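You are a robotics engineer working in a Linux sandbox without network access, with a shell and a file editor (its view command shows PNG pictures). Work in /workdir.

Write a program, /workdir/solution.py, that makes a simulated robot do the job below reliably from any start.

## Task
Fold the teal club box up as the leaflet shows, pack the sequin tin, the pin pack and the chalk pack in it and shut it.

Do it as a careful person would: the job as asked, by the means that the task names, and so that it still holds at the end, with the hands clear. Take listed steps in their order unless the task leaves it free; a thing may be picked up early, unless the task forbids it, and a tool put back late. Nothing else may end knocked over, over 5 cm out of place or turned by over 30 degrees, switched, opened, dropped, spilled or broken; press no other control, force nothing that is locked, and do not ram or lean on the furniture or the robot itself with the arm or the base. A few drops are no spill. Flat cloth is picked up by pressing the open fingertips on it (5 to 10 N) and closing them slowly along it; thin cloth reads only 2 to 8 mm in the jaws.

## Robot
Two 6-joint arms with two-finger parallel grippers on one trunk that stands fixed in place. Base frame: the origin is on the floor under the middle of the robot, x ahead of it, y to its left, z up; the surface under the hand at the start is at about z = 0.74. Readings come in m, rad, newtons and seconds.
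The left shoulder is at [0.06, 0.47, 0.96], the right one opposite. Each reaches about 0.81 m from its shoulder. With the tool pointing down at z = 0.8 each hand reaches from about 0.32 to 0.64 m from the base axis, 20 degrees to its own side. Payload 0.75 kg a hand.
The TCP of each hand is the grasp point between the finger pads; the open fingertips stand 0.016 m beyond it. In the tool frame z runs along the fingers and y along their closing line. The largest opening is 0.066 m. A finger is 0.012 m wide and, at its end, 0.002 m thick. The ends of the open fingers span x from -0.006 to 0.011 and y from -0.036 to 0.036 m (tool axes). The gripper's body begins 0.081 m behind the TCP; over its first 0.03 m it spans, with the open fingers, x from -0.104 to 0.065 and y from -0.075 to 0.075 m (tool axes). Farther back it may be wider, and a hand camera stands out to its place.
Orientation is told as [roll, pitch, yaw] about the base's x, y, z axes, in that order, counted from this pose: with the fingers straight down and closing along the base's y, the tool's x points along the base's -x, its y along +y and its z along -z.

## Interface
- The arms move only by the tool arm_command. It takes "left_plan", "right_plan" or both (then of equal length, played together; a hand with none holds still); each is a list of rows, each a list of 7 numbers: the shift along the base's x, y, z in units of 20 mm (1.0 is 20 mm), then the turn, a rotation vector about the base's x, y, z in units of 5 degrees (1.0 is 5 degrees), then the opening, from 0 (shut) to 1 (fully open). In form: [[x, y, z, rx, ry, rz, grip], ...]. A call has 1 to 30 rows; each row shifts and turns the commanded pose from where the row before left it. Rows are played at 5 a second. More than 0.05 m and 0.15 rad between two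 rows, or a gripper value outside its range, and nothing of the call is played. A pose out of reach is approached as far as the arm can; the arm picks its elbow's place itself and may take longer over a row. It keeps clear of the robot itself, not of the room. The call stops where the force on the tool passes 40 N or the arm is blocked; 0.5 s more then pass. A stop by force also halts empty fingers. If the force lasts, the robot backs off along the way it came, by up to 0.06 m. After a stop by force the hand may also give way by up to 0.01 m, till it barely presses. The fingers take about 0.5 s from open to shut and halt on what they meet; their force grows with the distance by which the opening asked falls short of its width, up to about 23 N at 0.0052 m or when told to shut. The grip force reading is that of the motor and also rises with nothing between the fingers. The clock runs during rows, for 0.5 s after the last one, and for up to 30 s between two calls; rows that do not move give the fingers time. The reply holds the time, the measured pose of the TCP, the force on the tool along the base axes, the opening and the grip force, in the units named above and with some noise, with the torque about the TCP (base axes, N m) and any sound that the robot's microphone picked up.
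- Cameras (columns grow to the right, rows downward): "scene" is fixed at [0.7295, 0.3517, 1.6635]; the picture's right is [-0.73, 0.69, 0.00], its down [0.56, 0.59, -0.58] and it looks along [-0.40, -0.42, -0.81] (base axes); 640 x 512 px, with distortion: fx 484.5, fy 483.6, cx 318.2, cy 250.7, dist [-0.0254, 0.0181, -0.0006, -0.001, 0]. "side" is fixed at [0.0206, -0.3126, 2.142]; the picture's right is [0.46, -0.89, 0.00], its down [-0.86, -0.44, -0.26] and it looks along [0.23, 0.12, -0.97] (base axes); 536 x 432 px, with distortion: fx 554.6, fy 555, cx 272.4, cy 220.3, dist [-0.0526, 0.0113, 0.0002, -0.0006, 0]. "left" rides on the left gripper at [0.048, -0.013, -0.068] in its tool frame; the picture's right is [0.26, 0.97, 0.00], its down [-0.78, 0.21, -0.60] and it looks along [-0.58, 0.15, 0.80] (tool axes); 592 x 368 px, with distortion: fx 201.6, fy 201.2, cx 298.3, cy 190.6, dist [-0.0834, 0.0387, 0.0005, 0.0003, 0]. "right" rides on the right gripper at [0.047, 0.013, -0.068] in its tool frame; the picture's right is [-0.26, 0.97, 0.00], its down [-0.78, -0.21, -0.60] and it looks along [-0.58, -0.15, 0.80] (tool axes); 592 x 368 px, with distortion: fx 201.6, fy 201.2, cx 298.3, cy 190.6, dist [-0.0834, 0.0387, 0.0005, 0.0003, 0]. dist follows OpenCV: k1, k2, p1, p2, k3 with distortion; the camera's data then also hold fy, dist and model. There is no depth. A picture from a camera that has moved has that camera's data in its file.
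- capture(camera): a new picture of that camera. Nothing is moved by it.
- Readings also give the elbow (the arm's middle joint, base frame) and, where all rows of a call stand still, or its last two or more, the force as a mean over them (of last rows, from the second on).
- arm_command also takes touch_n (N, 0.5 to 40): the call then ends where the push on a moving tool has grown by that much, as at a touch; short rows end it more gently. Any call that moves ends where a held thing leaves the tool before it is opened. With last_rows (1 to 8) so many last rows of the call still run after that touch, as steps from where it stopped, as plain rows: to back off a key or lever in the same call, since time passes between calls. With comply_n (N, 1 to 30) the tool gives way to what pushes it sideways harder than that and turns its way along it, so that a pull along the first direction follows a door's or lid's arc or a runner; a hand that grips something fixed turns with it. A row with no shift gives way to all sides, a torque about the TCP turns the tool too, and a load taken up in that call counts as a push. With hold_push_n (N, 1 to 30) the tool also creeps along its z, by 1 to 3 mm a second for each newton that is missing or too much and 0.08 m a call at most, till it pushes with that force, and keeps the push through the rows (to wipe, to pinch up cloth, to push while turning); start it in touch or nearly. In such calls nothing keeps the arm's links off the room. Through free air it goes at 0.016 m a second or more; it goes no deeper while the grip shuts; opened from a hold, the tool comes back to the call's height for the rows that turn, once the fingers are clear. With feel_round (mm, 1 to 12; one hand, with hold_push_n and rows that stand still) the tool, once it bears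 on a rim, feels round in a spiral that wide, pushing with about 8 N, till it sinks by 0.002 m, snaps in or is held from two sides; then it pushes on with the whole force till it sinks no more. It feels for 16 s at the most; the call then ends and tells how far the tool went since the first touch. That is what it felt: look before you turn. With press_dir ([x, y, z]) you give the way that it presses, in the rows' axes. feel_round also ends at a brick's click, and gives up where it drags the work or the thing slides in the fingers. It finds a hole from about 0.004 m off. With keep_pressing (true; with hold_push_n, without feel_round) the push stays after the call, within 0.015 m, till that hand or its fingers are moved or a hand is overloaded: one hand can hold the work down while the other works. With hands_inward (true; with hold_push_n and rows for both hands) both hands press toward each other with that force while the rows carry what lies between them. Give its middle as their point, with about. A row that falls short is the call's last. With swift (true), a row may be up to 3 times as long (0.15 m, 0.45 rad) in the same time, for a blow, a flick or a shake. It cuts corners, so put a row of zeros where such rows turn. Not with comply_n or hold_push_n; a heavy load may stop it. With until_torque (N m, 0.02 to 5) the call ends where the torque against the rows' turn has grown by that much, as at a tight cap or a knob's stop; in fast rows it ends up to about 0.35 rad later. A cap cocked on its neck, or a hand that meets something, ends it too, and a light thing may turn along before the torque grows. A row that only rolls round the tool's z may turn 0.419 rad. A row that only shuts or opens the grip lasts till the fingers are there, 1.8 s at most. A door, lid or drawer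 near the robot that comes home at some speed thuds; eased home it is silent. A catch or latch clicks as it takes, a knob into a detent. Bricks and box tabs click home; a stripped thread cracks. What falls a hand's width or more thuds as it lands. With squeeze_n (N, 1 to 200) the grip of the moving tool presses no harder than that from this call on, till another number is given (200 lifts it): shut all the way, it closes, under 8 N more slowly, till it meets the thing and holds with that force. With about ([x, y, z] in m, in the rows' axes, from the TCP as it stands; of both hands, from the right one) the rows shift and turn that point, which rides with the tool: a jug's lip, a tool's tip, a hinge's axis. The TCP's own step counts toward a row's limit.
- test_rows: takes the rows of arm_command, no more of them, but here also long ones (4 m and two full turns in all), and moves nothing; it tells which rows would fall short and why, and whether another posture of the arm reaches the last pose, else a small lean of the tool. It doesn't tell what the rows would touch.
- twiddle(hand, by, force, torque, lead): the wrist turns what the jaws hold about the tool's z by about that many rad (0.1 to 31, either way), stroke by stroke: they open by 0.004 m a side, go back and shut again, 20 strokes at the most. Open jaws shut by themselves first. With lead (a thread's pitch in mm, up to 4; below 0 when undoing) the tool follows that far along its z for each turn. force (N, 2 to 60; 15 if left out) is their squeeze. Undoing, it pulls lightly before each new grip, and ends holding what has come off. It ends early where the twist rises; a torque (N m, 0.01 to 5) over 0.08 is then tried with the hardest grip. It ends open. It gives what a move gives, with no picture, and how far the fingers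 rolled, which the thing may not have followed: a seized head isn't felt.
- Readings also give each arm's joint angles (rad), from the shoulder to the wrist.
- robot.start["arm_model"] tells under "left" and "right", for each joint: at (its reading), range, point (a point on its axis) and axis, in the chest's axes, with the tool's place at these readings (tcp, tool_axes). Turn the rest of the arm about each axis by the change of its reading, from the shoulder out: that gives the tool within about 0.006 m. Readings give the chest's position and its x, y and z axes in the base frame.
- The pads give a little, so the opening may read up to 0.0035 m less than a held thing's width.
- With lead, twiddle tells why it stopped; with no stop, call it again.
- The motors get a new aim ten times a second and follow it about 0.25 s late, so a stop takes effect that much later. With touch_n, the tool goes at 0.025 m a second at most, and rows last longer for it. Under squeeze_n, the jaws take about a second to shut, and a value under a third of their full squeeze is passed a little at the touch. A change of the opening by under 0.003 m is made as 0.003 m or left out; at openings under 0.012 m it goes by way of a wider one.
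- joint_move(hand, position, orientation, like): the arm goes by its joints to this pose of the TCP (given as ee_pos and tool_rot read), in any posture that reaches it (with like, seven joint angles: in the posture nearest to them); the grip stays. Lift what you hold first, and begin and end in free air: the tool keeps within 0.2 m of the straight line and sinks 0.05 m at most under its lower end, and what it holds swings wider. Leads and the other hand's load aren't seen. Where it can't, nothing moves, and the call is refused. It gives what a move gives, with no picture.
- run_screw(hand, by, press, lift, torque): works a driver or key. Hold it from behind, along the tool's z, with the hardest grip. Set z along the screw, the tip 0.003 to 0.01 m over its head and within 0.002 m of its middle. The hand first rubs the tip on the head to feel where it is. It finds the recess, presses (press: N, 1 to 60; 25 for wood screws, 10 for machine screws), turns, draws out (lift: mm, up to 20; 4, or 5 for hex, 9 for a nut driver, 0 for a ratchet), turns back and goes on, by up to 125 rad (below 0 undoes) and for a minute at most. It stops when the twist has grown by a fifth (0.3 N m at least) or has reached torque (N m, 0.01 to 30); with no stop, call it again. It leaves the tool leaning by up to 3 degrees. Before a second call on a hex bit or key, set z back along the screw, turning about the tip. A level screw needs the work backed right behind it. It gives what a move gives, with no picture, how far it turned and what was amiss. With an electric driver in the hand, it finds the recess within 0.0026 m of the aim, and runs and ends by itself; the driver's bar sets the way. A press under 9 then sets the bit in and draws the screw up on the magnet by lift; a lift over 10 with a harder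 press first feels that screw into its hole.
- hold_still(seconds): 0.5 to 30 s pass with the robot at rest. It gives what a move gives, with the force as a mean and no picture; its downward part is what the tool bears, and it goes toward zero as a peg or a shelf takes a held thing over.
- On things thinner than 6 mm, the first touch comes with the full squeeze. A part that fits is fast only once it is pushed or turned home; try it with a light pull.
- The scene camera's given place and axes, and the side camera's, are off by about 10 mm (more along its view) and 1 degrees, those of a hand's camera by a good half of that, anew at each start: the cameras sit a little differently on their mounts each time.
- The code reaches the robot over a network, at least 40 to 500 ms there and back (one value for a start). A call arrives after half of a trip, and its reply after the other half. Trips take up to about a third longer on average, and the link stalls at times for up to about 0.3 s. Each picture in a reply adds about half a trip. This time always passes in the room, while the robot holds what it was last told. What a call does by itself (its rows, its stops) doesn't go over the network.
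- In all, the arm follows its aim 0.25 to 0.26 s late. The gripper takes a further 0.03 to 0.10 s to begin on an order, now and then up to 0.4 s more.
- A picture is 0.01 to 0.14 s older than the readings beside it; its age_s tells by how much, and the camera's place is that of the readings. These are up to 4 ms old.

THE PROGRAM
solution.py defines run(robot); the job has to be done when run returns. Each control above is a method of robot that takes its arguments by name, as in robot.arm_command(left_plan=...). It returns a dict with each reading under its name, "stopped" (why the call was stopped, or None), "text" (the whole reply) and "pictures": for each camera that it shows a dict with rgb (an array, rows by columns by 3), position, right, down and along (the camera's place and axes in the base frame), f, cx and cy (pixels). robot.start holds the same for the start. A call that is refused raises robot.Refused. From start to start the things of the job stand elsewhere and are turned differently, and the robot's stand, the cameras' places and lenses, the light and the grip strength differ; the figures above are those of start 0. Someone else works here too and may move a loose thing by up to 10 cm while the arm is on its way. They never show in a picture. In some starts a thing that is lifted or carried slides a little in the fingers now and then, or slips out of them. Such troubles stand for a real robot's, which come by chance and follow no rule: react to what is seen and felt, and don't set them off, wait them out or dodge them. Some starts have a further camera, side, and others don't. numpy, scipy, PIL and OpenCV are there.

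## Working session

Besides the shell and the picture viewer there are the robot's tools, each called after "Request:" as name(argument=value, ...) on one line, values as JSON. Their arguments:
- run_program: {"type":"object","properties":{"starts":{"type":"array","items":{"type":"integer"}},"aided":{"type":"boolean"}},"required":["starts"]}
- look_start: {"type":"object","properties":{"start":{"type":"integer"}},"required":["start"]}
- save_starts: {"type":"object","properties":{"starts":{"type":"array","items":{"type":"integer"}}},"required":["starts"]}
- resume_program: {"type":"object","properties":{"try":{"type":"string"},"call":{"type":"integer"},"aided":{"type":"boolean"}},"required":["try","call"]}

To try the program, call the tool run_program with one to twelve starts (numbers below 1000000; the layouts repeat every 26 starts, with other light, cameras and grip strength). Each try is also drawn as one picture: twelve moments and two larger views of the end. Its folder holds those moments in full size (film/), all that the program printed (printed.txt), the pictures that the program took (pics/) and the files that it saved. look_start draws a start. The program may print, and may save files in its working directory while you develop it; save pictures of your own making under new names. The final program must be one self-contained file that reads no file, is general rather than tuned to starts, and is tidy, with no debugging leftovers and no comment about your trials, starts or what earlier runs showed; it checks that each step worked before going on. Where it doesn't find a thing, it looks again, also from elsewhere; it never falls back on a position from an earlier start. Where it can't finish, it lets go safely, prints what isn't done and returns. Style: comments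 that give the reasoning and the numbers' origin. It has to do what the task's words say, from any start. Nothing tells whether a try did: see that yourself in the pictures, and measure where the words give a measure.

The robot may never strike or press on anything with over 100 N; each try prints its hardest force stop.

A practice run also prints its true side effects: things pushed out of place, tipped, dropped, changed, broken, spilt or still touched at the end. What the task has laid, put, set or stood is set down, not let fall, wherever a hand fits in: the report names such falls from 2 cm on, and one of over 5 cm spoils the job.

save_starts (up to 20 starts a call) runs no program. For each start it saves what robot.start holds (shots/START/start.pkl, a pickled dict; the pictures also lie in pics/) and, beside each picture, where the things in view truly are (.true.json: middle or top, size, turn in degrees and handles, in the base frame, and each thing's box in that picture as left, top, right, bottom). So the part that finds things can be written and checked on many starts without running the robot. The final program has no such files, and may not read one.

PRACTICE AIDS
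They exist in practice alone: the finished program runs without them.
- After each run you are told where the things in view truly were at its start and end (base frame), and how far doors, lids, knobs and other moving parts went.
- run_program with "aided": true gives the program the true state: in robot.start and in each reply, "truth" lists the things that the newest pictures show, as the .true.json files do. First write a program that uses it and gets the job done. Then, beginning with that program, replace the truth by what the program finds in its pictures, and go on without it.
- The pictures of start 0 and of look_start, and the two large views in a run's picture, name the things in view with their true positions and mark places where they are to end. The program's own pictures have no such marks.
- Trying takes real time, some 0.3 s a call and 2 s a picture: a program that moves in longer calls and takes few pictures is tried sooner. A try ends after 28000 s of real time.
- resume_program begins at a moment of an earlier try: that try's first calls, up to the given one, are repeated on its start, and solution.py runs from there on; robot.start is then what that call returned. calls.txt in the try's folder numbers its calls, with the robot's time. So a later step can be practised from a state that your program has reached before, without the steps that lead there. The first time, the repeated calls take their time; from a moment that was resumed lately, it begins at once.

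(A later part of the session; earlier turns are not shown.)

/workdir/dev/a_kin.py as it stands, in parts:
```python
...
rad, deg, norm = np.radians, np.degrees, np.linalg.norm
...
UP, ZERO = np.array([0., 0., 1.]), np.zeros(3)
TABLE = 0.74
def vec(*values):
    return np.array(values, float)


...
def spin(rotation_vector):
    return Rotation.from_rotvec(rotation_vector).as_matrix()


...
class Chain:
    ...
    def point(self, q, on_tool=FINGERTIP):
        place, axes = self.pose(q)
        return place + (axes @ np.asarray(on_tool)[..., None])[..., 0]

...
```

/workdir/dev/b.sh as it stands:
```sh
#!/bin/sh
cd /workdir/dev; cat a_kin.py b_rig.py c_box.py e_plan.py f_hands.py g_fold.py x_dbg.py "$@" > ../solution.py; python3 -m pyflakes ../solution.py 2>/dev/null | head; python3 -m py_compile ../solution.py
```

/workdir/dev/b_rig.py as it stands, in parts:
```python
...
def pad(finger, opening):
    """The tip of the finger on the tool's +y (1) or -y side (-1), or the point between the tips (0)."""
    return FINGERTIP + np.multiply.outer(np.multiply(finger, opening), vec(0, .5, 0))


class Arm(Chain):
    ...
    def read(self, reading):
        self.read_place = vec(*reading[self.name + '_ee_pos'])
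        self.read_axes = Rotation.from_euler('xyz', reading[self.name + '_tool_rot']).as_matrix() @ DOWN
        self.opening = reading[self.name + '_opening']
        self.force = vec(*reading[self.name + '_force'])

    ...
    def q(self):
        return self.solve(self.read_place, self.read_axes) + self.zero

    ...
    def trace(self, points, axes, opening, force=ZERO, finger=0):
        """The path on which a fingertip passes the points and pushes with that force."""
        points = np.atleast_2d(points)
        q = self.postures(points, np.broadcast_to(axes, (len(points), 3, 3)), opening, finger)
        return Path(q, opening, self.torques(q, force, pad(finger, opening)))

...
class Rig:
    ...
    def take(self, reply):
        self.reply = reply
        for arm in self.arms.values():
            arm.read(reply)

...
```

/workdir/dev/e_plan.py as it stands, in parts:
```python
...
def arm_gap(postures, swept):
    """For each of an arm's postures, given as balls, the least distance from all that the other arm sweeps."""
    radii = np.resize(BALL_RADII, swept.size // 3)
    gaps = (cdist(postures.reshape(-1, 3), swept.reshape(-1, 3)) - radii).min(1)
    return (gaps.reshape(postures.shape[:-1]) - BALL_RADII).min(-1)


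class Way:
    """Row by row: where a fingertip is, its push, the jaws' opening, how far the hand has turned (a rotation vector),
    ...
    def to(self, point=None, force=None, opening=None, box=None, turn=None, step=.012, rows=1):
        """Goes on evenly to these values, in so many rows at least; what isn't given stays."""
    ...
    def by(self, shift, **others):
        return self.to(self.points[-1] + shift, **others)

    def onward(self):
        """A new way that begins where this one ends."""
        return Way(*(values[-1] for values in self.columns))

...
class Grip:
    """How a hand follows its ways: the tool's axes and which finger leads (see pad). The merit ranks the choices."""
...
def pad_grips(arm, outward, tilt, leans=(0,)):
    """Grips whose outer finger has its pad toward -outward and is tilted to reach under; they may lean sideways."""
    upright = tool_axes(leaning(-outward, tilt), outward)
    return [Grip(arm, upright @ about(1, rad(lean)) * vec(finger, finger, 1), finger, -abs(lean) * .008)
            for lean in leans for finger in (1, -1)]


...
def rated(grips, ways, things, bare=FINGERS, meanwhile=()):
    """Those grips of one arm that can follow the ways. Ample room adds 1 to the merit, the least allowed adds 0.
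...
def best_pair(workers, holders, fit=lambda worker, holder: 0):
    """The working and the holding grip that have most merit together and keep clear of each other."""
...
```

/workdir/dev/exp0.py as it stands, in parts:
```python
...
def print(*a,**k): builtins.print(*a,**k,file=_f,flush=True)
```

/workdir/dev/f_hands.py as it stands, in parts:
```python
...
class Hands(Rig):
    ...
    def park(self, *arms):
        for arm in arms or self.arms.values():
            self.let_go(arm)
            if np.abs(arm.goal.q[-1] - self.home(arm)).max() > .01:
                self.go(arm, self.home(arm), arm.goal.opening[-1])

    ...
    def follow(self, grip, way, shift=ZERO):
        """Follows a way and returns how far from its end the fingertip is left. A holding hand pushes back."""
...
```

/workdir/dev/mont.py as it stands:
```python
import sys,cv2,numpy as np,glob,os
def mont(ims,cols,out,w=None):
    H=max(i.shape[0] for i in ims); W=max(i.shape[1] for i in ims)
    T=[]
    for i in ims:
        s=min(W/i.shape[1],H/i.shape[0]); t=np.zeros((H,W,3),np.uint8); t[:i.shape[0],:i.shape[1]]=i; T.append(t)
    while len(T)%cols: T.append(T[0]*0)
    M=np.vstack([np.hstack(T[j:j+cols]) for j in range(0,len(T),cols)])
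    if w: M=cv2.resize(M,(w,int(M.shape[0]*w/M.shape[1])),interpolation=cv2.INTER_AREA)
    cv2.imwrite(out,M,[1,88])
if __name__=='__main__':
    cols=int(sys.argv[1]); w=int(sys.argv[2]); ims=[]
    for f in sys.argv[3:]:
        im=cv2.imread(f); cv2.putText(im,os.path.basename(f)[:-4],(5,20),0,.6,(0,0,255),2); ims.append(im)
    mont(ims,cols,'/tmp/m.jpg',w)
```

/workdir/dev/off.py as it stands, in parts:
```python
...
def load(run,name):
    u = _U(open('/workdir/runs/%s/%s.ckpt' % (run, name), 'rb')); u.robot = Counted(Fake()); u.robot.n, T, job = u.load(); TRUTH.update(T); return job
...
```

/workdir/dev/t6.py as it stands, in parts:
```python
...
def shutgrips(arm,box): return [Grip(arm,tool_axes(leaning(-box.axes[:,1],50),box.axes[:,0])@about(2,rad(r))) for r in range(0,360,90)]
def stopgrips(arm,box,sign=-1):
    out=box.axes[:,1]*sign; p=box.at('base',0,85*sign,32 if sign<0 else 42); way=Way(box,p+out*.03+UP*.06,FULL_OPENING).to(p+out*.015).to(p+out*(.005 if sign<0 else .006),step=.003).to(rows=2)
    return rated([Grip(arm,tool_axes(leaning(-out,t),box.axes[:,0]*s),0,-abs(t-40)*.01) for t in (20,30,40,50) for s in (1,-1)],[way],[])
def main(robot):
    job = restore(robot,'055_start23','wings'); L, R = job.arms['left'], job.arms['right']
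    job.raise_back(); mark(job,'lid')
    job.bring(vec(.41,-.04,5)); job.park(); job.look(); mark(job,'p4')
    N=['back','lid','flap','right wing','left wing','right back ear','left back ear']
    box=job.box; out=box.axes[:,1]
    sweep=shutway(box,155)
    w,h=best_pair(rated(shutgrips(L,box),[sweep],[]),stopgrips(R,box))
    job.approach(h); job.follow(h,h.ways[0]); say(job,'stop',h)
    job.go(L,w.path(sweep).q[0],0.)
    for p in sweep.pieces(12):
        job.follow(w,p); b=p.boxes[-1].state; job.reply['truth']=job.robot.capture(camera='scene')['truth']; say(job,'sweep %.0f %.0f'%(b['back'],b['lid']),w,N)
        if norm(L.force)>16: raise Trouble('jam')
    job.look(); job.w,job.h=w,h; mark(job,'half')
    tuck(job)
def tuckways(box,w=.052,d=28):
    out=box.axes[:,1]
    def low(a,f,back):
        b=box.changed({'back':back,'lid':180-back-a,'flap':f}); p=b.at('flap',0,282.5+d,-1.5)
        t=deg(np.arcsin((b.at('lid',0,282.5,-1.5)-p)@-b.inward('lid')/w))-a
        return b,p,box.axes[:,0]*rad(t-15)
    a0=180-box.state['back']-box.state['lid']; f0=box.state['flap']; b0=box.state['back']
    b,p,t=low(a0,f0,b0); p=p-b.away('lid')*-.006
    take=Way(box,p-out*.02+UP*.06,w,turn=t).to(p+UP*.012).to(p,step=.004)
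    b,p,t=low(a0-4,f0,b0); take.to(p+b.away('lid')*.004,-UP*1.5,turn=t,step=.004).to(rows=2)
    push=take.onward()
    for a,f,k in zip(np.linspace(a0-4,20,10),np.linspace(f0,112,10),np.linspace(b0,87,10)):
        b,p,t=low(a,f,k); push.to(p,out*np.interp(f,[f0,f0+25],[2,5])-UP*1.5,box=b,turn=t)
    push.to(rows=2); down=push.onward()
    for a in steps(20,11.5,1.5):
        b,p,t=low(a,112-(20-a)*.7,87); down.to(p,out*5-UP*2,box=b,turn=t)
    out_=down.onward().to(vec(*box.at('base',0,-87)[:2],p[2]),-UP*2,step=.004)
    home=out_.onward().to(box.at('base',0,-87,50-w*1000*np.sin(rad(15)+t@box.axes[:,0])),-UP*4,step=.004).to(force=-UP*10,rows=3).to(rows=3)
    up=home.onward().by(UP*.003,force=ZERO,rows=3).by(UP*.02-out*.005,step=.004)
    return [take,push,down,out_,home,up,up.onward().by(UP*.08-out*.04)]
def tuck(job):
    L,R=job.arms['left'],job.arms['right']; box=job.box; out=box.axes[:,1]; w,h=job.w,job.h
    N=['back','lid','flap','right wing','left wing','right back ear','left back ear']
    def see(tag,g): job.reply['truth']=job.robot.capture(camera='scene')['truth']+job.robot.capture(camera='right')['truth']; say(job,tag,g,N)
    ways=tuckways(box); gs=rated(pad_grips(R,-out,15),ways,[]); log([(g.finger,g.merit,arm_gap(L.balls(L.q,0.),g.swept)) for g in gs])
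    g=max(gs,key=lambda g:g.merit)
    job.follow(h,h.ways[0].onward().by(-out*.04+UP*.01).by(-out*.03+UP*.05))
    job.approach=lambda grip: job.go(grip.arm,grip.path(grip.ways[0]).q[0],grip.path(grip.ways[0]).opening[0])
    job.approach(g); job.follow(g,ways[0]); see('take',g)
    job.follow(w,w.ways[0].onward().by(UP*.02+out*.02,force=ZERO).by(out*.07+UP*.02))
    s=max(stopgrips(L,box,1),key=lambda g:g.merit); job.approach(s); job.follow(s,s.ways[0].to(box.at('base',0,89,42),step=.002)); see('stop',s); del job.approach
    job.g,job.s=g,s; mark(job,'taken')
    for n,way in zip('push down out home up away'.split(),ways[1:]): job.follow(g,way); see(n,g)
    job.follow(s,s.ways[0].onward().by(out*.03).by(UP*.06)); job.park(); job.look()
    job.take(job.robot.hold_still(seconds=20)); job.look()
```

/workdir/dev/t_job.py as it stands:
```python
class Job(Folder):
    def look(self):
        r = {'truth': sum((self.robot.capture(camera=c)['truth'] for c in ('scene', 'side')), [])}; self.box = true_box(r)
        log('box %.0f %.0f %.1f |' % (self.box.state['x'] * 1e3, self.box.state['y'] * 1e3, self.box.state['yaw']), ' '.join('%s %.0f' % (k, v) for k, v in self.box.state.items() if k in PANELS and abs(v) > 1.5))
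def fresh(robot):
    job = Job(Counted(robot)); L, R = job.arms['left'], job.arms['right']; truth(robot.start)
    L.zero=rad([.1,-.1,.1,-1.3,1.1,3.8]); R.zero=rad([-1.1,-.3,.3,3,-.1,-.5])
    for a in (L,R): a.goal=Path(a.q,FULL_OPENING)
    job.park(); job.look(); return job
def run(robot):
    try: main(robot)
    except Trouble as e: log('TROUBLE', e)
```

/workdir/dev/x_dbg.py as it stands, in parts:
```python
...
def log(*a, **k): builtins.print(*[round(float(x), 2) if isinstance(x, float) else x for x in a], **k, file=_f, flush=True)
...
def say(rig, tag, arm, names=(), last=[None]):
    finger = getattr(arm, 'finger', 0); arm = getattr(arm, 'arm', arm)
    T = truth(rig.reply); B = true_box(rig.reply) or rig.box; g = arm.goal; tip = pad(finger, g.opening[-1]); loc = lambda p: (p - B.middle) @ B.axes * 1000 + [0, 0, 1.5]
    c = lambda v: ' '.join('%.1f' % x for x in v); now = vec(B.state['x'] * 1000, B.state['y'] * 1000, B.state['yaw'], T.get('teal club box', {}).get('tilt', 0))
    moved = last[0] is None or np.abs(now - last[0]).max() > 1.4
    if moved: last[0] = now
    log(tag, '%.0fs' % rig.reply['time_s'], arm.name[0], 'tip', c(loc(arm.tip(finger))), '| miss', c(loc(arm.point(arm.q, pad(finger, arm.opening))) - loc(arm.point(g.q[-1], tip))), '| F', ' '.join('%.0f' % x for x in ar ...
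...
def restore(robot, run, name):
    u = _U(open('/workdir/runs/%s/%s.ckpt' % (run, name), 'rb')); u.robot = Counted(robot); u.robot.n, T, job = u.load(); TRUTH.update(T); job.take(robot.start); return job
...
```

```bash
cd /workdir/dev; python3 - <<'E'
s=open('t6.py').read()
s=s.replace("    w,h=best_pair(rated(shutgrips(L,box),[sweep],[]),stopgrips(R,box))","""    ws=rated(shutgrips(L,box),[sweep],[]); tg=max(rated(pad_grips(R,-out,15),tuckways(sweep.boxes[-1])[:1],[]),key=lambda g:g.merit)
    for g in ws: gap=arm_gap(g.swept[-1],tg.swept); log(g.axes[2],g.merit,gap*1e3); g.merit+=min(0,(gap-.04)/.02)
    w,h=best_pair(ws,stopgrips(R,box))""")
open('t6.py','w').write(s)
E
./b.sh t_job.py t6.py
```

```text
(no output)
```

Request:
resume_program(try="055_start23", call=188, aided=true)

```text
start 23: the program ran to its end; ended at 799 s after 70 calls; force stops 0; side effects: none; picture: runs/058_start23/film.png
truly, at the start (base frame, m): teal club box middle [0.392, -0.147, 0.741], turned -6.0 degrees; sequin tin middle [0.557, -0.383, 0.75], turned -59.0 degrees; teal club box inside top [0.392, -0.145, 0.743], turned -6.0 degrees; pin pack middle [0.311, -0.419, 0.75], turned -86.0 degrees; chalk pack middle [0.303, 0.243, 0.749], turned -34.0 degrees; teal club box left lid wing middle [0.313, 0.071, 0.741], turned to 0.0 degrees (shut 90.0, open 0.0); teal club box left back ear middle [0.293, -0.031, 0.741], turned to 0.0 degrees (shut 90.0, open 0.0); teal club box lid middle [0.413, 0.058, 0.741], turned to 0.0 degrees (shut 90.0, open 0.0); teal club box back wall middle [0.403, -0.042, 0.741], turned to -0.0 degrees (shut 90.0, open 0.0); teal club box inner wall middle [0.376, -0.306, 0.741], turned to 0.0 degrees (shut 90.0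, open 0.0); teal club box left side middle [0.282, -0.136, 0.741], turned to 0.0 degrees (shut 90.0, open 0.0); teal club box lid flap middle [0.423, 0.154, 0.741], turned to 0.0 degrees (shut 90.0, open 0.0); teal club box wall top middle [0.378, -0.28, 0.741], turned to -0.0 degrees (shut 90.0, open 0.0); teal club box front wall middle [0.381, -0.252, 0.741], turned to -0.0 degrees (shut 90.0, open 0.0); teal club box right front ear middle [0.491, -0.265, 0.741], turned to -0.0 degrees (shut 90.0, open 0.0); teal club box right lid wing middle [0.513, 0.051, 0.741], turned to 0.0 degrees (shut 90.0, open 0.0)
truly, at the end (base frame, m): teal club box middle [0.412, -0.062, 0.742], turned 5.0 degrees; sequin tin middle [0.557, -0.383, 0.75], turned -59.0 degrees; teal club box inside top [0.412, -0.06, 0.743], turned 5.0 degrees; pin pack middle [0.311, -0.419, 0.75], turned -86.0 degrees; chalk pack middle [0.284, 0.246, 0.749], turned -40.0 degrees; white lead middle [0.38, 0.503, 0.743]; white plug middle [0.359, 0.599, 0.746], turned 0.0 degrees; white plug middle [0.401, 0.599, 0.746], turned 0.0 degrees; teal club box left front ear middle [0.362, -0.145, 0.766], turned to 89.6 degrees (shut 90.0, open 0.0); teal club box wall top middle [0.42, -0.14, 0.79], turned to 86.3 degrees (shut 90.0, open 0.0); teal club box lid flap middle [0.419, -0.13, 0.796], turned to 91.5 degrees (shut 90.0, open 0.0); teal club box front wall middle [0.42, -0.143, 0.766], turned to 89.4 degrees (shut 90.0, open 0.0); teal club box inner wall middle [0.419, -0.136, 0.766], turned to 92.8 degrees (shut 90.0, open 0.0); teal club box right front ear middle [0.477, -0.134, 0.766], turned to 89.6 degrees (shut 90.0, open 0.0); teal club box left lid wing middle [0.33, -0.066,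 0.785], turned to 87.6 degrees (shut 90.0, open 0.0); teal club box left side middle [0.326, -0.069, 0.766], turned to 89.4 degrees (shut 90.0, open 0.0)
truly, parts that move: teal club box left lid wing turns from 90 (shut) to 0 (open) degrees: 0 at the start, 0 to 87.6 on the way, 87.6 at the end; teal club box left back ear turns from 90 (shut) to 0 (open) degrees: 0 at the start, 0 to 98.1 on the way, 89.3 at the end; teal club box lid turns from 90 (shut) to 0 (open) degrees: 0 at the start, 0 to 86.1 on the way, 83.9 at the end; teal club box back wall turns from 90 (shut) to 0 (open) degrees: -0 at the start, -0 to 90.7 on the way, 86.5 at the end; teal club box inner wall turns from 90 (shut) to 0 (open) degrees: 0 at the start, 0 to 97.4 on the way, 92.8 at the end; teal club box left side turns from 90 (shut) to 0 (open) degrees: 0 at the start, 0 to 89.4 on the way, 89.4 at the end; teal club box lid flap turns from 90 (shut) to 0 (open) degrees: 0 at the start, 0 to 120.7 on the way, 91.5 at the end; teal club box wall top turns from 90 (shut) to 0 (open) degrees: -0 at the start, -0 to 86.3 on the way, 86.3 at the end
```

```bash
cd /workdir; cat $(ls -d runs/*/ | tail -1)out.txt | cut -c1-220
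```

```text
pair 3 206 1.38 left 0.77 0.61 52.41
hold 650s r tip -46.1 -19.7 2.0 | miss -1.1 0.2 -1.0 | F -0 1 18 |  | box 418.1 -133.0 6.1 0.0
back 671s l tip -11.6 40.0 167.9 | miss 0.5 0.9 -3.3 | F -2 3 -0 | 90.6 20.1
box 419 -133 6.0 | front 90 top 82 inner 97 back 32 lid 20 flap 69 right side 89 right front ear 90 right back ear 93 right wing 90 left side 89 left front ear 90 left back ear 98 left wing 86
=== mark lid call 199 678s
shift 685s r tip -85.6 -36.0 25.6 | miss 1.3 -1.0 0.7 | F -1 -0 1 | 88.8 89.0
shift 689s r tip -85.4 -36.3 24.5 | miss 0.4 -2.6 -0.4 | F -2 -2 -0 | 88.8 89.4 | box 409.0 -41.4 5.0 0.0
shift 692s r tip -85.1 -34.5 96.5 | miss 0.7 -0.5 1.5 | F 1 -1 -0 | 88.8 89.4
box 409 -41 5.0 | front 90 top 82 inner 97 back 33 lid 20 flap 55 right side 89 right front ear 90 right back ear 93 right wing 90 left side 89 left front ear 90 left back ear 98 left wing 86
box 409 -41 5.0 | front 90 top 82 inner 97 back 33 lid 5 flap 55 right side 89 right front ear 90 right back ear 93 right wing 90 left side 89 left front ear 90 left back ear 98 left wing 86
=== mark p4 call 209 697s
[-0.8 -0.  -0.6] 1.0 20.92
[-0.   0.8 -0.6] 0.02 32.61
[ 0.8  0.  -0.6] 1.0 35.75
[ 0.  -0.8 -0.6] 1.0 33.15
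pair 4 8 1.79 left 0.79 1.0 124.94
stop 705s r tip -0.3 -90.5 32.6 | miss -0.3 -0.8 -0.9 | F -2 -1 2 | 
sweep 45 10 713s l tip -0.3 187.7 136.5 | miss -0.3 -1.1 3.0 | F 0 0 -1 | 32.6 7.2 55.2 89.7 86.5 92.8 98.1
sweep 71 19 717s l tip -2.0 103.1 144.9 | miss -2.1 0.3 -0.6 | F -1 3 1 | 77.8 11.0 55.3 89.7 86.5 92.8 98.1 | box 409.0 -43.4 5.0 0.0
sweep 91 36 720s l tip -1.5 45.5 105.2 | miss -1.6 0.3 -1.3 | F -1 2 3 | 90.7 34.0 55.4 89.7 86.5 92.8 98.1
sweep 91 65 724s l tip -2.6 26.1 74.6 | miss -2.8 0.4 -4.5 | F -1 2 3 | 90.6 66.2 55.5 89.7 87.4 92.8 98.0
box 409 -43 4.9 | front 90 top 82 inner 97 back 91 lid 66 flap 56 right side 89 right front ear 90 right back ear 93 right wing 90 left side 89 left front ear 90 left back ear 98 left wing 87
=== mark half call 222 724s
[(1, np.float64(0.6183642331349919), np.float64(0.01299979497263485)), (-1, np.float64(1.0), np.float64(0.01144456005419784))]
take 735s r tip 0.3 -88.2 87.0 | miss 0.2 1.5 1.9 | F 2 1 0 | 90.6 69.3 55.5 89.7 87.4 93.0 98.0
stop 747s l tip 0.4 92.3 41.8 | miss 0.2 1.7 -1.8 | F -2 1 2 | 90.6 69.3 55.5 89.7 87.4 93.0 98.0 | box 409.0 -45.0 5.0 0.0
=== mark taken call 232 747s
push 751s r tip -1.2 -56.9 74.7 | miss -4.0 3.3 1.1 | F -0 -3 1 | 89.8 69.5 119.2 89.7 87.4 92.9 98.0 | box 407.0 -43.3 4.2 0.0
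down 754s r tip -1.7 -56.2 56.0 | miss -4.5 8.9 4.2 | F 3 1 -1 | 89.9 74.0 120.3 89.7 87.5 92.9 98.0
out 756s r tip -1.8 -64.4 53.9 | miss -0.5 2.1 2.0 | F 1 3 -0 | 90.6 75.9 108.8 89.7 87.5 92.9 98.0 | box 412.0 -63.7 4.9 0.0
home 760s r tip -1.0 -63.4 42.2 | miss 0.3 3.4 10.4 | F -3 -2 18 | 86.7 86.1 106.2 89.7 87.5 89.3 89.3
up 764s r tip -1.6 -72.2 57.6 | miss 0.5 1.3 2.8 | F 3 1 -1 | 86.5 83.9 91.5 89.6 87.5 89.3 89.3 | box 412.3 -61.7 5.2 0.0
away 767s r tip -3.8 -112.6 136.6 | miss -1.4 0.8 1.8 | F 1 -0 -2 | 86.5 83.9 91.5 89.6 87.6 89.3 89.3
box 412 -62 5.1 | front 89 top 86 inner 93 back 86 lid 84 flap 92 right side 89 right front ear 90 right back ear 89 right wing 90 left side 89 left front ear 90 left back ear 89 left wing 88
box 412 -62 5.1 | front 89 top 86 inner 93 back 86 lid 84 flap 92 right side 89 right front ear 90 right back ear 89 right wing 90 left side 89 left front ear 90 left back ear 89 left wing 88
```

```bash
cd /workdir/dev; python3 - <<'E'
s=open('t6.py').read()
s=s.replace("out*np.interp(f,[f0,f0+25],[2,5])","out*np.interp(f,[f0,f0+25],[1,3])").replace("down.to(p,out*5-UP*2","down.to(p,out*2.5-UP*2.5")
open('t6_shut.py','w').write(s)
i=s.index('def main'); j=s.index('def tuckways'); k=s.index('def tuck(job)')
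s=s[:i]+s[j:k]+'''
def main(robot):
    job = restore(robot,'058_start23','taken'); L, R = job.arms['left'], job.arms['right']; box=job.box; out=box.axes[:,1]; g,s=job.g,job.s
    N=['back','lid','flap','right wing','left wing','right back ear','left back ear']
    def see(tag,g): job.reply['truth']=job.robot.capture(camera='scene')['truth']+job.robot.capture(camera='right')['truth']; say(job,tag,g,N)
    ways=tuckways(box)
    for n,way in zip('push down'.split(),ways[1:]): job.follow(g,way); see(n,g)
    u=Grip(R,g.axes,-g.finger); p=R.trace(way.points[-1],spin(way.turns[-1])@g.axes,.052,finger=g.finger); up=R.point(p.q[0],pad(u.finger,.052))
    turn=Way(box,up,.052,-UP*2.5,way.turns[-1]).to(turn=box.axes[:,0]*rad(-8-15),opening=.062,rows=8); job.follow(u,turn); see('turn',u)
    home=turn.onward().to(vec(*up[:2],TABLE+.051),-UP*6,step=.003).to(force=-UP*16,rows=3).to(rows=3); job.follow(u,home); see('home',u)
    off=home.onward().by(UP*.003,force=ZERO,rows=3).by(UP*.02,step=.004).by(UP*.06); job.follow(u,off); see('off',u)
    job.follow(s,s.ways[0].onward().by(out*.03).by(UP*.06)); job.park(); job.look()
    job.take(job.robot.hold_still(seconds=30)); job.look()
'''
open('t6.py','w').write(s)
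E
./b.sh t_job.py t6.py
```

```text
(no output)
```

Request:
resume_program(try="058_start23", call=232, aided=true)

```text
start 23: the program ran to its end; ended at 808 s after 23 calls; force stops 0; side effects: none; picture: runs/059_start23/film.png
truly, at the start (base frame, m): teal club box middle [0.392, -0.147, 0.741], turned -6.0 degrees; sequin tin middle [0.557, -0.383, 0.75], turned -59.0 degrees; teal club box inside top [0.392, -0.145, 0.743], turned -6.0 degrees; pin pack middle [0.311, -0.419, 0.75], turned -86.0 degrees; chalk pack middle [0.303, 0.243, 0.749], turned -34.0 degrees; teal club box left lid wing middle [0.313, 0.071, 0.741], turned to 0.0 degrees (shut 90.0, open 0.0); teal club box left back ear middle [0.293, -0.031, 0.741], turned to 0.0 degrees (shut 90.0, open 0.0); teal club box lid middle [0.413, 0.058, 0.741], turned to 0.0 degrees (shut 90.0, open 0.0); teal club box back wall middle [0.403, -0.042, 0.741], turned to -0.0 degrees (shut 90.0, open 0.0); teal club box inner wall middle [0.376, -0.306, 0.741], turned to 0.0 degrees (shut 90.0, open 0.0); teal club box left side middle [0.282, -0.136, 0.741], turned to 0.0 degrees (shut 90.0, open 0.0); teal club box lid flap middle [0.423, 0.154, 0.741], turned to 0.0 degrees (shut 90.0, open 0.0); teal club box wall top middle [0.378, -0.28, 0.741], turned to -0.0 degrees (shut 90.0, open 0.0); teal club box front wall middle [0.381, -0.252, 0.741], turned to -0.0 degrees (shut 90.0, open 0.0); teal club box right front ear middle [0.491, -0.265, 0.741], turned to -0.0 degrees (shut 90.0, open 0.0); teal club box right lid wing middle [0.513, 0.051, 0.741], turned to 0.0 degrees (shut 90.0, open 0.0)
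truly, at the end (base frame, m): teal club box middle [0.408, -0.046, 0.742], turned 4.0 degrees; sequin tin middle [0.557, -0.383, 0.75], turned -59.0 degrees; teal club box inside top [0.408, -0.044, 0.743], turned 4.0 degrees; pin pack middle [0.311, -0.419, 0.75], turned -86.0 degrees; chalk pack middle [0.284, 0.246, 0.749], turned -40.0 degrees; white lead middle [0.38, 0.503, 0.743]; white plug middle [0.359, 0.599, 0.746], turned 0.0 degrees; white plug middle [0.401, 0.599, 0.746], turned 0.0 degrees; teal club box wall top middle [0.414, -0.124, 0.79], turned to 81.6 degrees (shut 90.0, open 0.0); teal club box left front ear middle [0.357, -0.128, 0.766], turned to 89.6 degrees (shut 90.0, open 0.0); teal club box front wall middle [0.414, -0.127, 0.766], turned to 89.5 degrees (shut 90.0, open 0.0); teal club box inner wall middle [0.414, -0.12, 0.767], turned to 97.4 degrees (shut 90.0, open 0.0); teal club box lid flap middle [0.413, -0.116, 0.763], turned to 85.6 degrees (shut 90.0, open 0.0); teal club box right front ear middle [0.471, -0.12, 0.766], turned to 89.6 degrees (shut 90.0, open 0.0); teal club box left side middle [0.322, -0.052, 0.766], turned to 89.8 degrees (shut 90.0, open 0.0); teal club box left lid wing middle [0.325, -0.048, 0.768], turned to 87.8 degrees (shut 90.0, open 0.0)
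truly, parts that move: teal club box left lid wing turns from 90 (shut) to 0 (open) degrees: 0 at the start, 0 to 87.8 on the way, 87.8 at the end; teal club box left back ear turns from 90 (shut) to 0 (open) degrees: 0 at the start, 0 to 98.1 on the way, 94.3 at the end; teal club box lid turns from 90 (shut) to 0 (open) degrees: 0 at the start, 0 to 94.2 on the way, 94.2 at the end; teal club box back wall turns from 90 (shut) to 0 (open) degrees: -0 at the start, -0 to 90.7 on the way, 88.2 at the end; teal club box inner wall turns from 90 (shut) to 0 (open) degrees: 0 at the start, 0 to 97.4 on the way, 97.4 at the end; teal club box left side turns from 90 (shut) to 0 (open) degrees: 0 at the start, 0 to 89.8 on the way, 89.8 at the end; teal club box lid flap turns from 90 (shut) to 0 (open) degrees: 0 at the start, 0 to 110 on the way, 85.6 at the end; teal club box wall top turns from 90 (shut) to 0 (open) degrees: -0 at the start, -0 to 81.6 on the way, 81.6 at the end
```

```bash
cd /workdir; cat $(ls -d runs/*/ | tail -1)out.txt | cut -c1-220
```

```text
push 751s r tip -0.5 -62.0 72.9 | miss -1.2 -1.6 -0.7 | F -1 -3 0 | 89.8 70.7 110.0 89.7 87.4 92.9 98.0 | box 409.0 -43.0 4.2 0.0
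down 754s r tip -0.2 -65.3 52.7 | miss -1.0 0.4 0.8 | F 1 -1 -0 | 90.1 78.1 108.4 89.7 87.4 92.9 98.0
turn 757s r tip -2.0 -17.8 68.1 | miss -2.3 -2.6 -4.2 | F -2 -2 1 | 89.2 80.9 94.9 89.7 87.4 92.9 98.0 | box 409.0 -45.0 4.2 0.0
home 761s r tip -1.0 -18.4 46.0 | miss -2.4 -3.1 -4.9 | F -1 1 14 | 88.3 94.2 85.6 89.7 87.4 93.2 94.4
off 766s r tip 0.8 -15.4 134.8 | miss -0.6 -0.7 0.9 | F -1 1 -2 | 88.2 94.2 85.6 89.7 87.8 93.1 94.3
box 408 -46 4.1 | front 90 top 82 inner 97 back 88 lid 94 flap 86 right side 90 right front ear 90 right back ear 93 right wing 90 left side 90 left front ear 90 left back ear 94 left wing 88
box 408 -46 4.1 | front 90 top 82 inner 97 back 88 lid 94 flap 86 right side 90 right front ear 90 right back ear 93 right wing 90 left side 90 left front ear 90 left back ear 94 left wing 88
```

```bash
cd /workdir/dev
cp t6.py t6_tuck.py; cat cam.py outl_lib.py cal1.py cal2.py; awk '/^def run/{f=1} f' ../runs/011_start23/solution.py | head -40; ls -la --time-style=full-iso ../runs/011_start*/calls.txt ../runs/010*/calls.txt; tail -1 ../runs/011_start11/calls.txt; cat ../shots/0/pics/000_left.json
```

```text
import cv2
class Cam:
    def __init__(s,pic):
        s.rgb=np.asarray(pic['rgb']); s.p=np.array(pic['position'],float)
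        u,_,vt=np.linalg.svd(np.array([pic['right'],pic['down'],pic['along']],float).T); s.R=u@vt
        s.f=np.array([pic['f'],pic.get('fy',pic['f'])]); s.c=np.array([pic['cx'],pic['cy']]); s.d=np.array(pic.get('dist',np.zeros(5)),float)
    def project(s,X):
        Y=(np.asarray(X)-s.p)@s.R; z=np.maximum(Y[...,2],1e-4); x=Y[...,0]/z; y=Y[...,1]/z
        r2=x*x+y*y; k1,k2,p1,p2,k3=s.d; g=1+r2*(k1+r2*(k2+r2*k3))
        return np.stack([x*g+2*p1*x*y+p2*(r2+2*x*x),y*g+p1*(r2+2*y*y)+2*p2*x*y],-1)*s.f+s.c
    def rays(s,uv):
        uv=np.asarray(uv,float).reshape(-1,1,2)
        n=cv2.undistortPointsIter(uv,np.array([[s.f[0],0,s.c[0]],[0,s.f[1],s.c[1]],[0,0,1]]),s.d,None,None,(3,30,1e-6)).reshape(-1,2)
        return np.c_[n,np.ones(len(n))]@s.R.T
    def on_plane(s,uv,z):
        d=s.rays(uv); return s.p+d*((z-s.p[2])/d[:,2])[:,None]
from scipy.ndimage import map_coordinates
from scipy.optimize import least_squares
polys={n:np.array(v[3],float)/1000 for n,v in PANELS.items()}
def inside(P,poly): return np.array([cv2.pointPolygonTest(np.float32(poly*1000),(float(p[0]*1000),float(p[1]*1000)),True) for p in P])
S=[];N=[];ID=[]
for n,poly in polys.items():
    for k in range(len(poly)):
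        a,b=poly[k],poly[(k+1)%len(poly)]; L=np.linalg.norm(b-a); m=int(L/.004)
        if m<1: continue
        t=(np.arange(m)+.5)/m; P=a+t[:,None]*(b-a); nn=np.array([b[1]-a[1],a[0]-b[0]])/L
        ok=np.ones(m,bool)
        for q in polys.values():
            for dd in(.002,.007): ok&=inside(P+nn*dd,q)<0
        S+=list(P[ok]); N+=[nn]*ok.sum(); ID+=[(n,k)]*ok.sum()
S=np.array(S);N=np.array(N)
def teal(rgb):
    f=cv2.GaussianBlur(rgb.astype(np.float32),(0,0),.6); return f
def fit(c,b,iters=(30,20,10,6,4,3,3)):
    f=teal(c.rgb); r,g,bl=f[...,0],f[...,1],f[...,2]
    T=(g-r)/(g+r+20); V=g-r
    Rb=rz(rad(b['yaw'])); o=np.array([*b['centre'][:2],.7415])
    X=np.c_[S,0*S[:,0]]@Rb.T+o; Nw=np.c_[N,0*S[:,0]]@Rb.T
    p0,R0=c.p.copy(),c.R.copy(); x=np.zeros(6)
    def setc(x): c.p=p0+x[:3]; c.R=rot(x[3:])@R0
    for rng in iters:
        setc(x); face=np.sum((c.p-X)*Nw,1)>0; Xs=X+np.c_[0*S,np.where(face,-.0015,.0015)]
        uv=c.project(Xs); t=c.project(Xs+np.cross([0,0,1],Nw)*.001)-uv; n=np.c_[t[:,1],-t[:,0]]; n/=np.linalg.norm(n,axis=1)[:,None]+1e-9
        sc=np.sum(n*(c.project(Xs+Nw*.001)-uv),1); n*=np.sign(sc)[:,None]
        d=np.arange(-rng-2,rng+2.01,.5); Q=uv[:,None]+n[:,None]*d[None,:,None]
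        sm=lambda I: map_coordinates(I,[Q[...,1],Q[...,0]],order=1,cval=np.nan)
        t_=sm(T); r_=sm(r)
        sco=np.where((t_[:,:-8]>.15)&(t_[:,8:]<-.01)&(r_[:,8:]>50),t_[:,2:-6]-t_[:,6:-2],0); sco=np.nan_to_num(sco)*np.exp(-.5*(d[4:-4]/rng)**2)
        k=sco.argmax(1); ok=(sco.max(1)>.05)&((Xs-c.p)@c.R[:,2]>.02)
        idx=k[:,None]+np.arange(9); rr=np.take_along_axis(r_,idx,1); gr=np.maximum(np.diff(rr,axis=1),0)**2
        off=d[k]+np.sum(gr*(np.arange(8)*.5+.25),1)/(gr.sum(1)+1e-9); ok&=np.isfinite(off)
        tgt=uv+n*off[:,None]
        def res(x): setc(x); return np.r_[np.sum((c.project(Xs[ok])-tgt[ok])*n[ok],1),x[:3]/.03,x[3:]/.1]
        so=least_squares(res,x,loss='cauchy',f_scale=max(.7,rng/5),x_scale=[.01]*3+[.03]*3); x=so.x
    fit.last=(Xs[ok],tgt[ok],n[ok])
    e=res(x)[:-6]; return x,ok,-e/np.abs(sc[ok]),np.abs(sc[ok]),e
from util import *
exec(open('box0.py').read()); exec(open('outl_lib.py').read())
out={}
for s in (11,12,23):
    L=pickle.load(open(f'../runs/011_start{s}/log.pkl','rb')); b=None; rows=[]; cmd=None
    for e in L:
        if e[0]=='go': cmd=e[1]
        if e[0]=='cap':
            T=tdict(e[3] or [])
            if b is None: b=T['teal club box']
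            if e[1] in('left','right'):
                c=Cam(e[2]); p0,R0=c.p.copy(),c.R.copy()
                try: x,ok,mm,sc,er=fit(c,b,iters=(40,30,20,10,6,4,3,3))
                except Exception as ex: print('fail',ex); continue
                h=e[1]; q=joints_of(e[4],h); p,R=pose_of(e[4],h)
                Rc=rot(x[3:]); d=p0+x[:3]+Rc@(p-p0)-p
                print(s,h,ok.sum(),round(np.median(abs(er)),2),'q',deg(q).round(),'dTCP',(d*1000).round(1),'drot',deg(x[3:]).round(1),'lag',((p-cmd[h][0])*1000).round(1))
                rows.append(dict(h=h,q=q,p=p,R=R,p0=p0,R0=R0,pc=c.p.copy(),Rc=c.R.copy(),n=ok.sum(),med=np.median(abs(er)),cmd=cmd[h],F=e[4][h+'_force'],pic=e[2],obs=fit.last))
    out[s]=(b,rows)
pickle.dump(out,open('/tmp/cal1.pkl','wb'))
from util import *
from scipy.optimize import least_squares
D=pickle.load(open('/tmp/cal1.pkl','rb'))
def grav(q):
    # horizontal lever arms (m) of elbow, wrist, tool middle
    a=q[1]+UO; e=UA*np.sin(a); fa=FA*np.sin(q[1]+q[2])
    R=ry(q[1]+q[2]-np.pi/2)@rx(q[3]); ax3=R[:,0]; ax4=R[:,1]; t=(R@ry(q[4]))[:,0]*.11
    m_u,m_f,m_t=.8,.7,.9; g=np.array([0,0,-9.81])
    t4=np.cross(t,m_t*g)
    t2=9.81*(m_f*fa*.55+m_t*(fa+t[0])); t1=t2+9.81*(m_u*e*.7+(m_f+m_t)*e)
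    return np.array([0,t1,t2,t4@ax3,t4@ax4,0])
for s,(b,rows) in D.items():
  for h in SH:
    R_=[r for r in rows if r['h']==h and r['n']>60 and r['med']<.4 and np.linalg.norm(r['pc']-r['p0'])<.04]
    # nominal mount
    r=R_[0]; mp=r['R'].T@(r['p0']-r['p']); mR=r['R'].T@r['R0']
    cams=[Cam(r['pic']) for r in R_]
    qs=[]
    for r in R_:
        q=ik(h,r['p'],r['R']); qs.append(q)
    o=np.array([*b['centre'][:2],.7415])
    for mode in ('off','off+grav','off+grav+lag'):
        def pose(x,i):
            q=qs[i]+x[:6]
            if 'grav' in mode: q=q+grav(qs[i])*np.r_[0,x[15:19],0]
            if 'lag' in mode:
                qc=ik(h,*R_[i]['cmd']); q=q+np.tanh((qc-qs[i])/.005)*x[19:25]
            return fk(h,q)
        def cam(x,i):
            p,R=pose(x,i); c=cams[i]; c.p=p+R@(mp+x[6:9]); c.R=R@rot(x[9:12])@mR; return c
        def res(x):
            out=[]
            for i,r in enumerate(R_):
                X,t,n=r['obs']; X=(X-o)@rz(x[14]).T+o+[x[12],x[13],0]
                out.append(np.sum((cam(x,i).project(X[::3])-t[::3])*n[::3],1))
            return np.concatenate(out+[x[:6]/.03,x[6:9]/.006,x[9:12]/.015,x[12:14]/.0004,[x[14]/.005],x[15:19]/.02,x[19:25]/.005])
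        so=least_squares(res,np.zeros(25),loss='soft_l1',f_scale=1,x_scale=.01); x=so.x; e=res(x)[:-25]
        print(s,h,mode,len(R_),'rms px',np.sqrt(np.mean(e**2)).round(2),'med',np.median(abs(e)).round(2),'dq',deg(x[:6]).round(1),'mount',(x[6:9]*1000).round(1),deg(x[9:12]).round(1),'g',deg(x[15:19]).round(2),'bl',deg(x[19:]).round(2))
def run(robot):
    A=X(robot); A.cap('scene'); b=A.truth['teal club box']; rng=np.random.default_rng(int(b['centre'][0]*1000))
    def goj(h,p,R):
        q0=ik(h,*A.cmd[h]); q1=ik(h,p,R)
        A.go(**{h:[fk(h,q0+(q1-q0)*t) for t in np.linspace(0,1,max(2,int(np.abs(q1-q0).max()/.1)+2))[1:]]},rest=2,step=.045,turn=.14)
    goj('left',V([.33,.3,1.0]),tool(-20,0)); goj('right',V([.33,-.33,1.0]),tool(20,0)); A.cap('scene'); A.cap('side'); A.cap('left'); A.cap('right')
    for h,sg in(('right',-1),('left',1)):
        n=0
        while n<14:
            p=V([rng.uniform(.32,.52),rng.uniform(-.25,.12),rng.uniform(.81,.92)]); R=tool(-sg*rng.uniform(0,120),rng.uniform(0,35),rng.uniform(-120,120))
            q=ik(h,p,R)
            if q is None or (q<LO+.15).any() or (q>HI-.1).any() or q[4]<.3 or abs(q[3])>1.4: continue
            goj(h,p,R); A.cap(h); n+=1
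        goj(h,V([.33,.33*sg,1.0]),tool(-20*sg,0))
    A.save()
-rw-r--r-- 1 agent agent 1257 1970-01-01 00:00:00.000000000 +0000 ../runs/010_start24/calls.txt
-rw-r--r-- 1 agent agent 1487 1970-01-01 00:00:00.000000000 +0000 ../runs/011_start11/calls.txt
-rw-r--r-- 1 agent agent 1345 1970-01-01 00:00:00.000000000 +0000 ../runs/011_start12/calls.txt
-rw-r--r-- 1 agent agent 1418 1970-01-01 00:00:00.000000000 +0000 ../runs/011_start23/calls.txt
73 167.3 s arm_command
{"position": [0.2402, -0.036, 1.0106], "right": [-0.2498, 0.968, 0.024], "down": [0.7839, 0.1876, 0.5919], "along": [0.5685, 0.1667, -0.8057], "f": 201.6, "cx": 298.3, "cy": 190.6, "fy": 201.2, "dist": [-0.0834, 0.0387, 0.0005, 0.0003, 0], "model": "radial", "age_s": 0.073}
```

```bash
cd /workdir; python3 dev/mont.py 6 320 $(for i in 0 1 2 3 4 5 6 7 8 9 10 11 12 13 14 15 16 17 18 19 20 21 22 24; do echo shots/$i/pics/000_scene.png; done); python3 - <<'E'
import pickle,json,numpy as np
np.set_printoptions(precision=2,suppress=True)
for i in range(26):
    s=pickle.load(open(f'/workdir/shots/{i}/start.pkl','rb')); T={}
    for c in s['pictures']:
        for t in json.load(open(f'/workdir/shots/{i}/pics/000_{c}.true.json')): T[t['name']]=t
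    f=lambda n:('%.2f %.2f %4.0f'%(*T[n]['centre'][:2],T[n]['yaw']) if n in T else '-')
    print(i,'side' in s['pictures'],np.array(s['pictures']['scene']['position']),'|',f('teal club box'),'|',f('sequin tin'),'|',f('pin pack'),'|',f('chalk pack'),'|',f('club box leaflet'))
E
```

```text
Traceback (most recent call last):
  File "<stdin>", line 6, in <module>
TypeError: string indices must be integers, not 'str'
```

View /tmp/m.jpg

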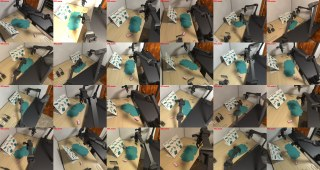

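```bash
cd /workdir; python3 dev/mont.py 5 1900 $(for i in 0 1 2 3 4 5 6 7 8 9 10 11 12 13 14 15 16 17 18 19; do echo shots/$i/pics/000_scene.png; done); python3 - <<'E'
import pickle,json,numpy as np
np.set_printoptions(precision=2,suppress=True)
for i in range(26):
    s=pickle.load(open(f'/workdir/shots/{i}/start.pkl','rb')); T={}
    for c in s['pictures']:
        d=json.load(open(f'/workdir/shots/{i}/pics/000_{c}.true.json'))
        for t in (d if isinstance(d,list) else d.get('things',d)): T[t['name']]=t
    f=lambda n:('%.2f %.2f %3.0f'%(*T[n]['centre'][:2],T[n].get('yaw',0)) if n in T else '-')
    print(i,int('side' in s['pictures']),np.array(s['pictures']['scene']['position']),'|',f('teal club box'),'|',f('sequin tin'),'|',f('pin pack'),'|',f('chalk pack'),'|',f('club box leaflet'))
E
```

```text
0 1 [0.73 0.35 1.66] | 0.40 -0.12 -145 | 0.39 -0.51  45 | 0.34 -0.36  28 | 0.40 0.31 -115 | -
1 1 [0.24 0.38 1.62] | 0.54 -0.20   9 | 0.42 -0.39 -15 | 0.39 -0.51  89 | 0.46 0.26 -173 | -
2 1 [0.3  0.56 1.47] | 0.52 -0.17  12 | 0.54 -0.45  60 | 0.41 -0.41 133 | 0.50 0.23 -128 | -
3 1 [0.53 0.88 1.7 ] | 0.42 -0.18   0 | 0.32 -0.48 -141 | 0.41 -0.44 154 | 0.50 0.28 -112 | -
4 1 [0.02 1.15 1.89] | 0.45 -0.11 143 | 0.52 -0.38 -26 | 0.37 -0.48 110 | 0.46 0.23 -76 | -
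5 1 [-0.59  0.88  1.82] | 0.48 -0.16  26 | 0.37 -0.37 102 | 0.56 -0.43 -138 | 0.56 0.28 -95 | -
6 1 [-0.22  0.46  1.95] | 0.35 -0.23   9 | 0.24 -0.60 -111 | 0.48 -0.48 -53 | 0.34 0.28 -100 | -
7 1 [-0.52  0.71  1.94] | 0.45 -0.17  13 | 0.48 -0.42 -114 | 0.30 -0.41 -139 | 0.42 0.23 143 | -
8 1 [0.44 0.59 1.48] | 0.47 -0.15  -7 | 0.49 -0.50 -100 | 0.62 -0.36 -166 | 0.45 0.27 -140 | -
9 1 [0.79 0.93 1.58] | 0.43 -0.15  31 | 0.60 -0.49  77 | 0.39 -0.48 -101 | 0.60 0.28 -52 | -
10 1 [0.1  0.97 1.64] | 0.43 -0.14  27 | 0.54 -0.45 -21 | 0.36 -0.54 160 | 0.32 0.25 148 | -
11 1 [0.51 0.56 1.51] | 0.35 -0.10 -17 | 0.47 -0.50  90 | 0.32 -0.42  35 | 0.33 0.29   1 | -
12 1 [-0.2   0.76  2.29] | 0.36 -0.13  23 | 0.29 -0.43   0 | 0.58 -0.39  94 | 0.42 0.32 -76 | -
13 1 [0.16 0.65 1.36] | 0.41 -0.17 -15 | 0.43 -0.48 124 | 0.59 -0.45  36 | 0.29 0.23 117 | -
14 1 [0.45 0.65 1.39] | 0.38 -0.10  35 | 0.34 -0.39 -114 | 0.39 -0.50 -18 | 0.28 0.26 -58 | -
15 1 [-0.07  0.5   1.9 ] | 0.43 -0.20  51 | 0.31 -0.41  41 | 0.40 -0.48  50 | 0.47 0.24  72 | -
16 1 [-0.37  0.82  1.97] | 0.44 -0.16  -4 | 0.46 -0.42  27 | 0.64 -0.31 -154 | 0.59 0.22 -140 | -
17 1 [0.32 0.62 1.48] | 0.48 -0.17  28 | 0.41 -0.54 129 | 0.58 -0.52 -174 | 0.45 0.25 -149 | -
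18 1 [0.07 0.61 1.87] | 0.38 -0.13 -34 | 0.36 -0.47  83 | 0.58 -0.51   0 | 0.43 0.22  64 | -
19 1 [0.71 0.38 1.63] | 0.45 -0.05 -152 | 0.41 -0.43  52 | 0.37 -0.29 -133 | 0.61 0.24  87 | -
20 1 [0.21 0.94 1.51] | 0.48 -0.12  14 | 0.41 -0.40  79 | 0.46 -0.48 -162 | 0.51 0.25 -18 | -
21 1 [0.13 0.53 1.39] | 0.52 -0.18  12 | 0.59 -0.45 -40 | 0.38 -0.46 176 | 0.52 0.27 -13 | -
22 1 [-0.15  0.3   1.93] | 0.42 -0.21 -10 | 0.45 -0.48 -163 | 0.54 -0.43 174 | 0.35 0.22 108 | -
23 1 [ 0.78 -0.43  1.61] | 0.39 -0.15  -6 | 0.56 -0.38 -59 | 0.31 -0.42 -86 | 0.30 0.24 -34 | -
24 1 [0.69 0.39 1.58] | 0.40 0.00 179 | 0.29 -0.39  41 | 0.39 -0.43  92 | 0.50 0.25  50 | -
25 1 [ 0.91 -0.48  1.67] | 0.45 -0.13  -8 | 0.51 -0.39  45 | 0.41 -0.48 164 | 0.40 0.26  94 | -
```

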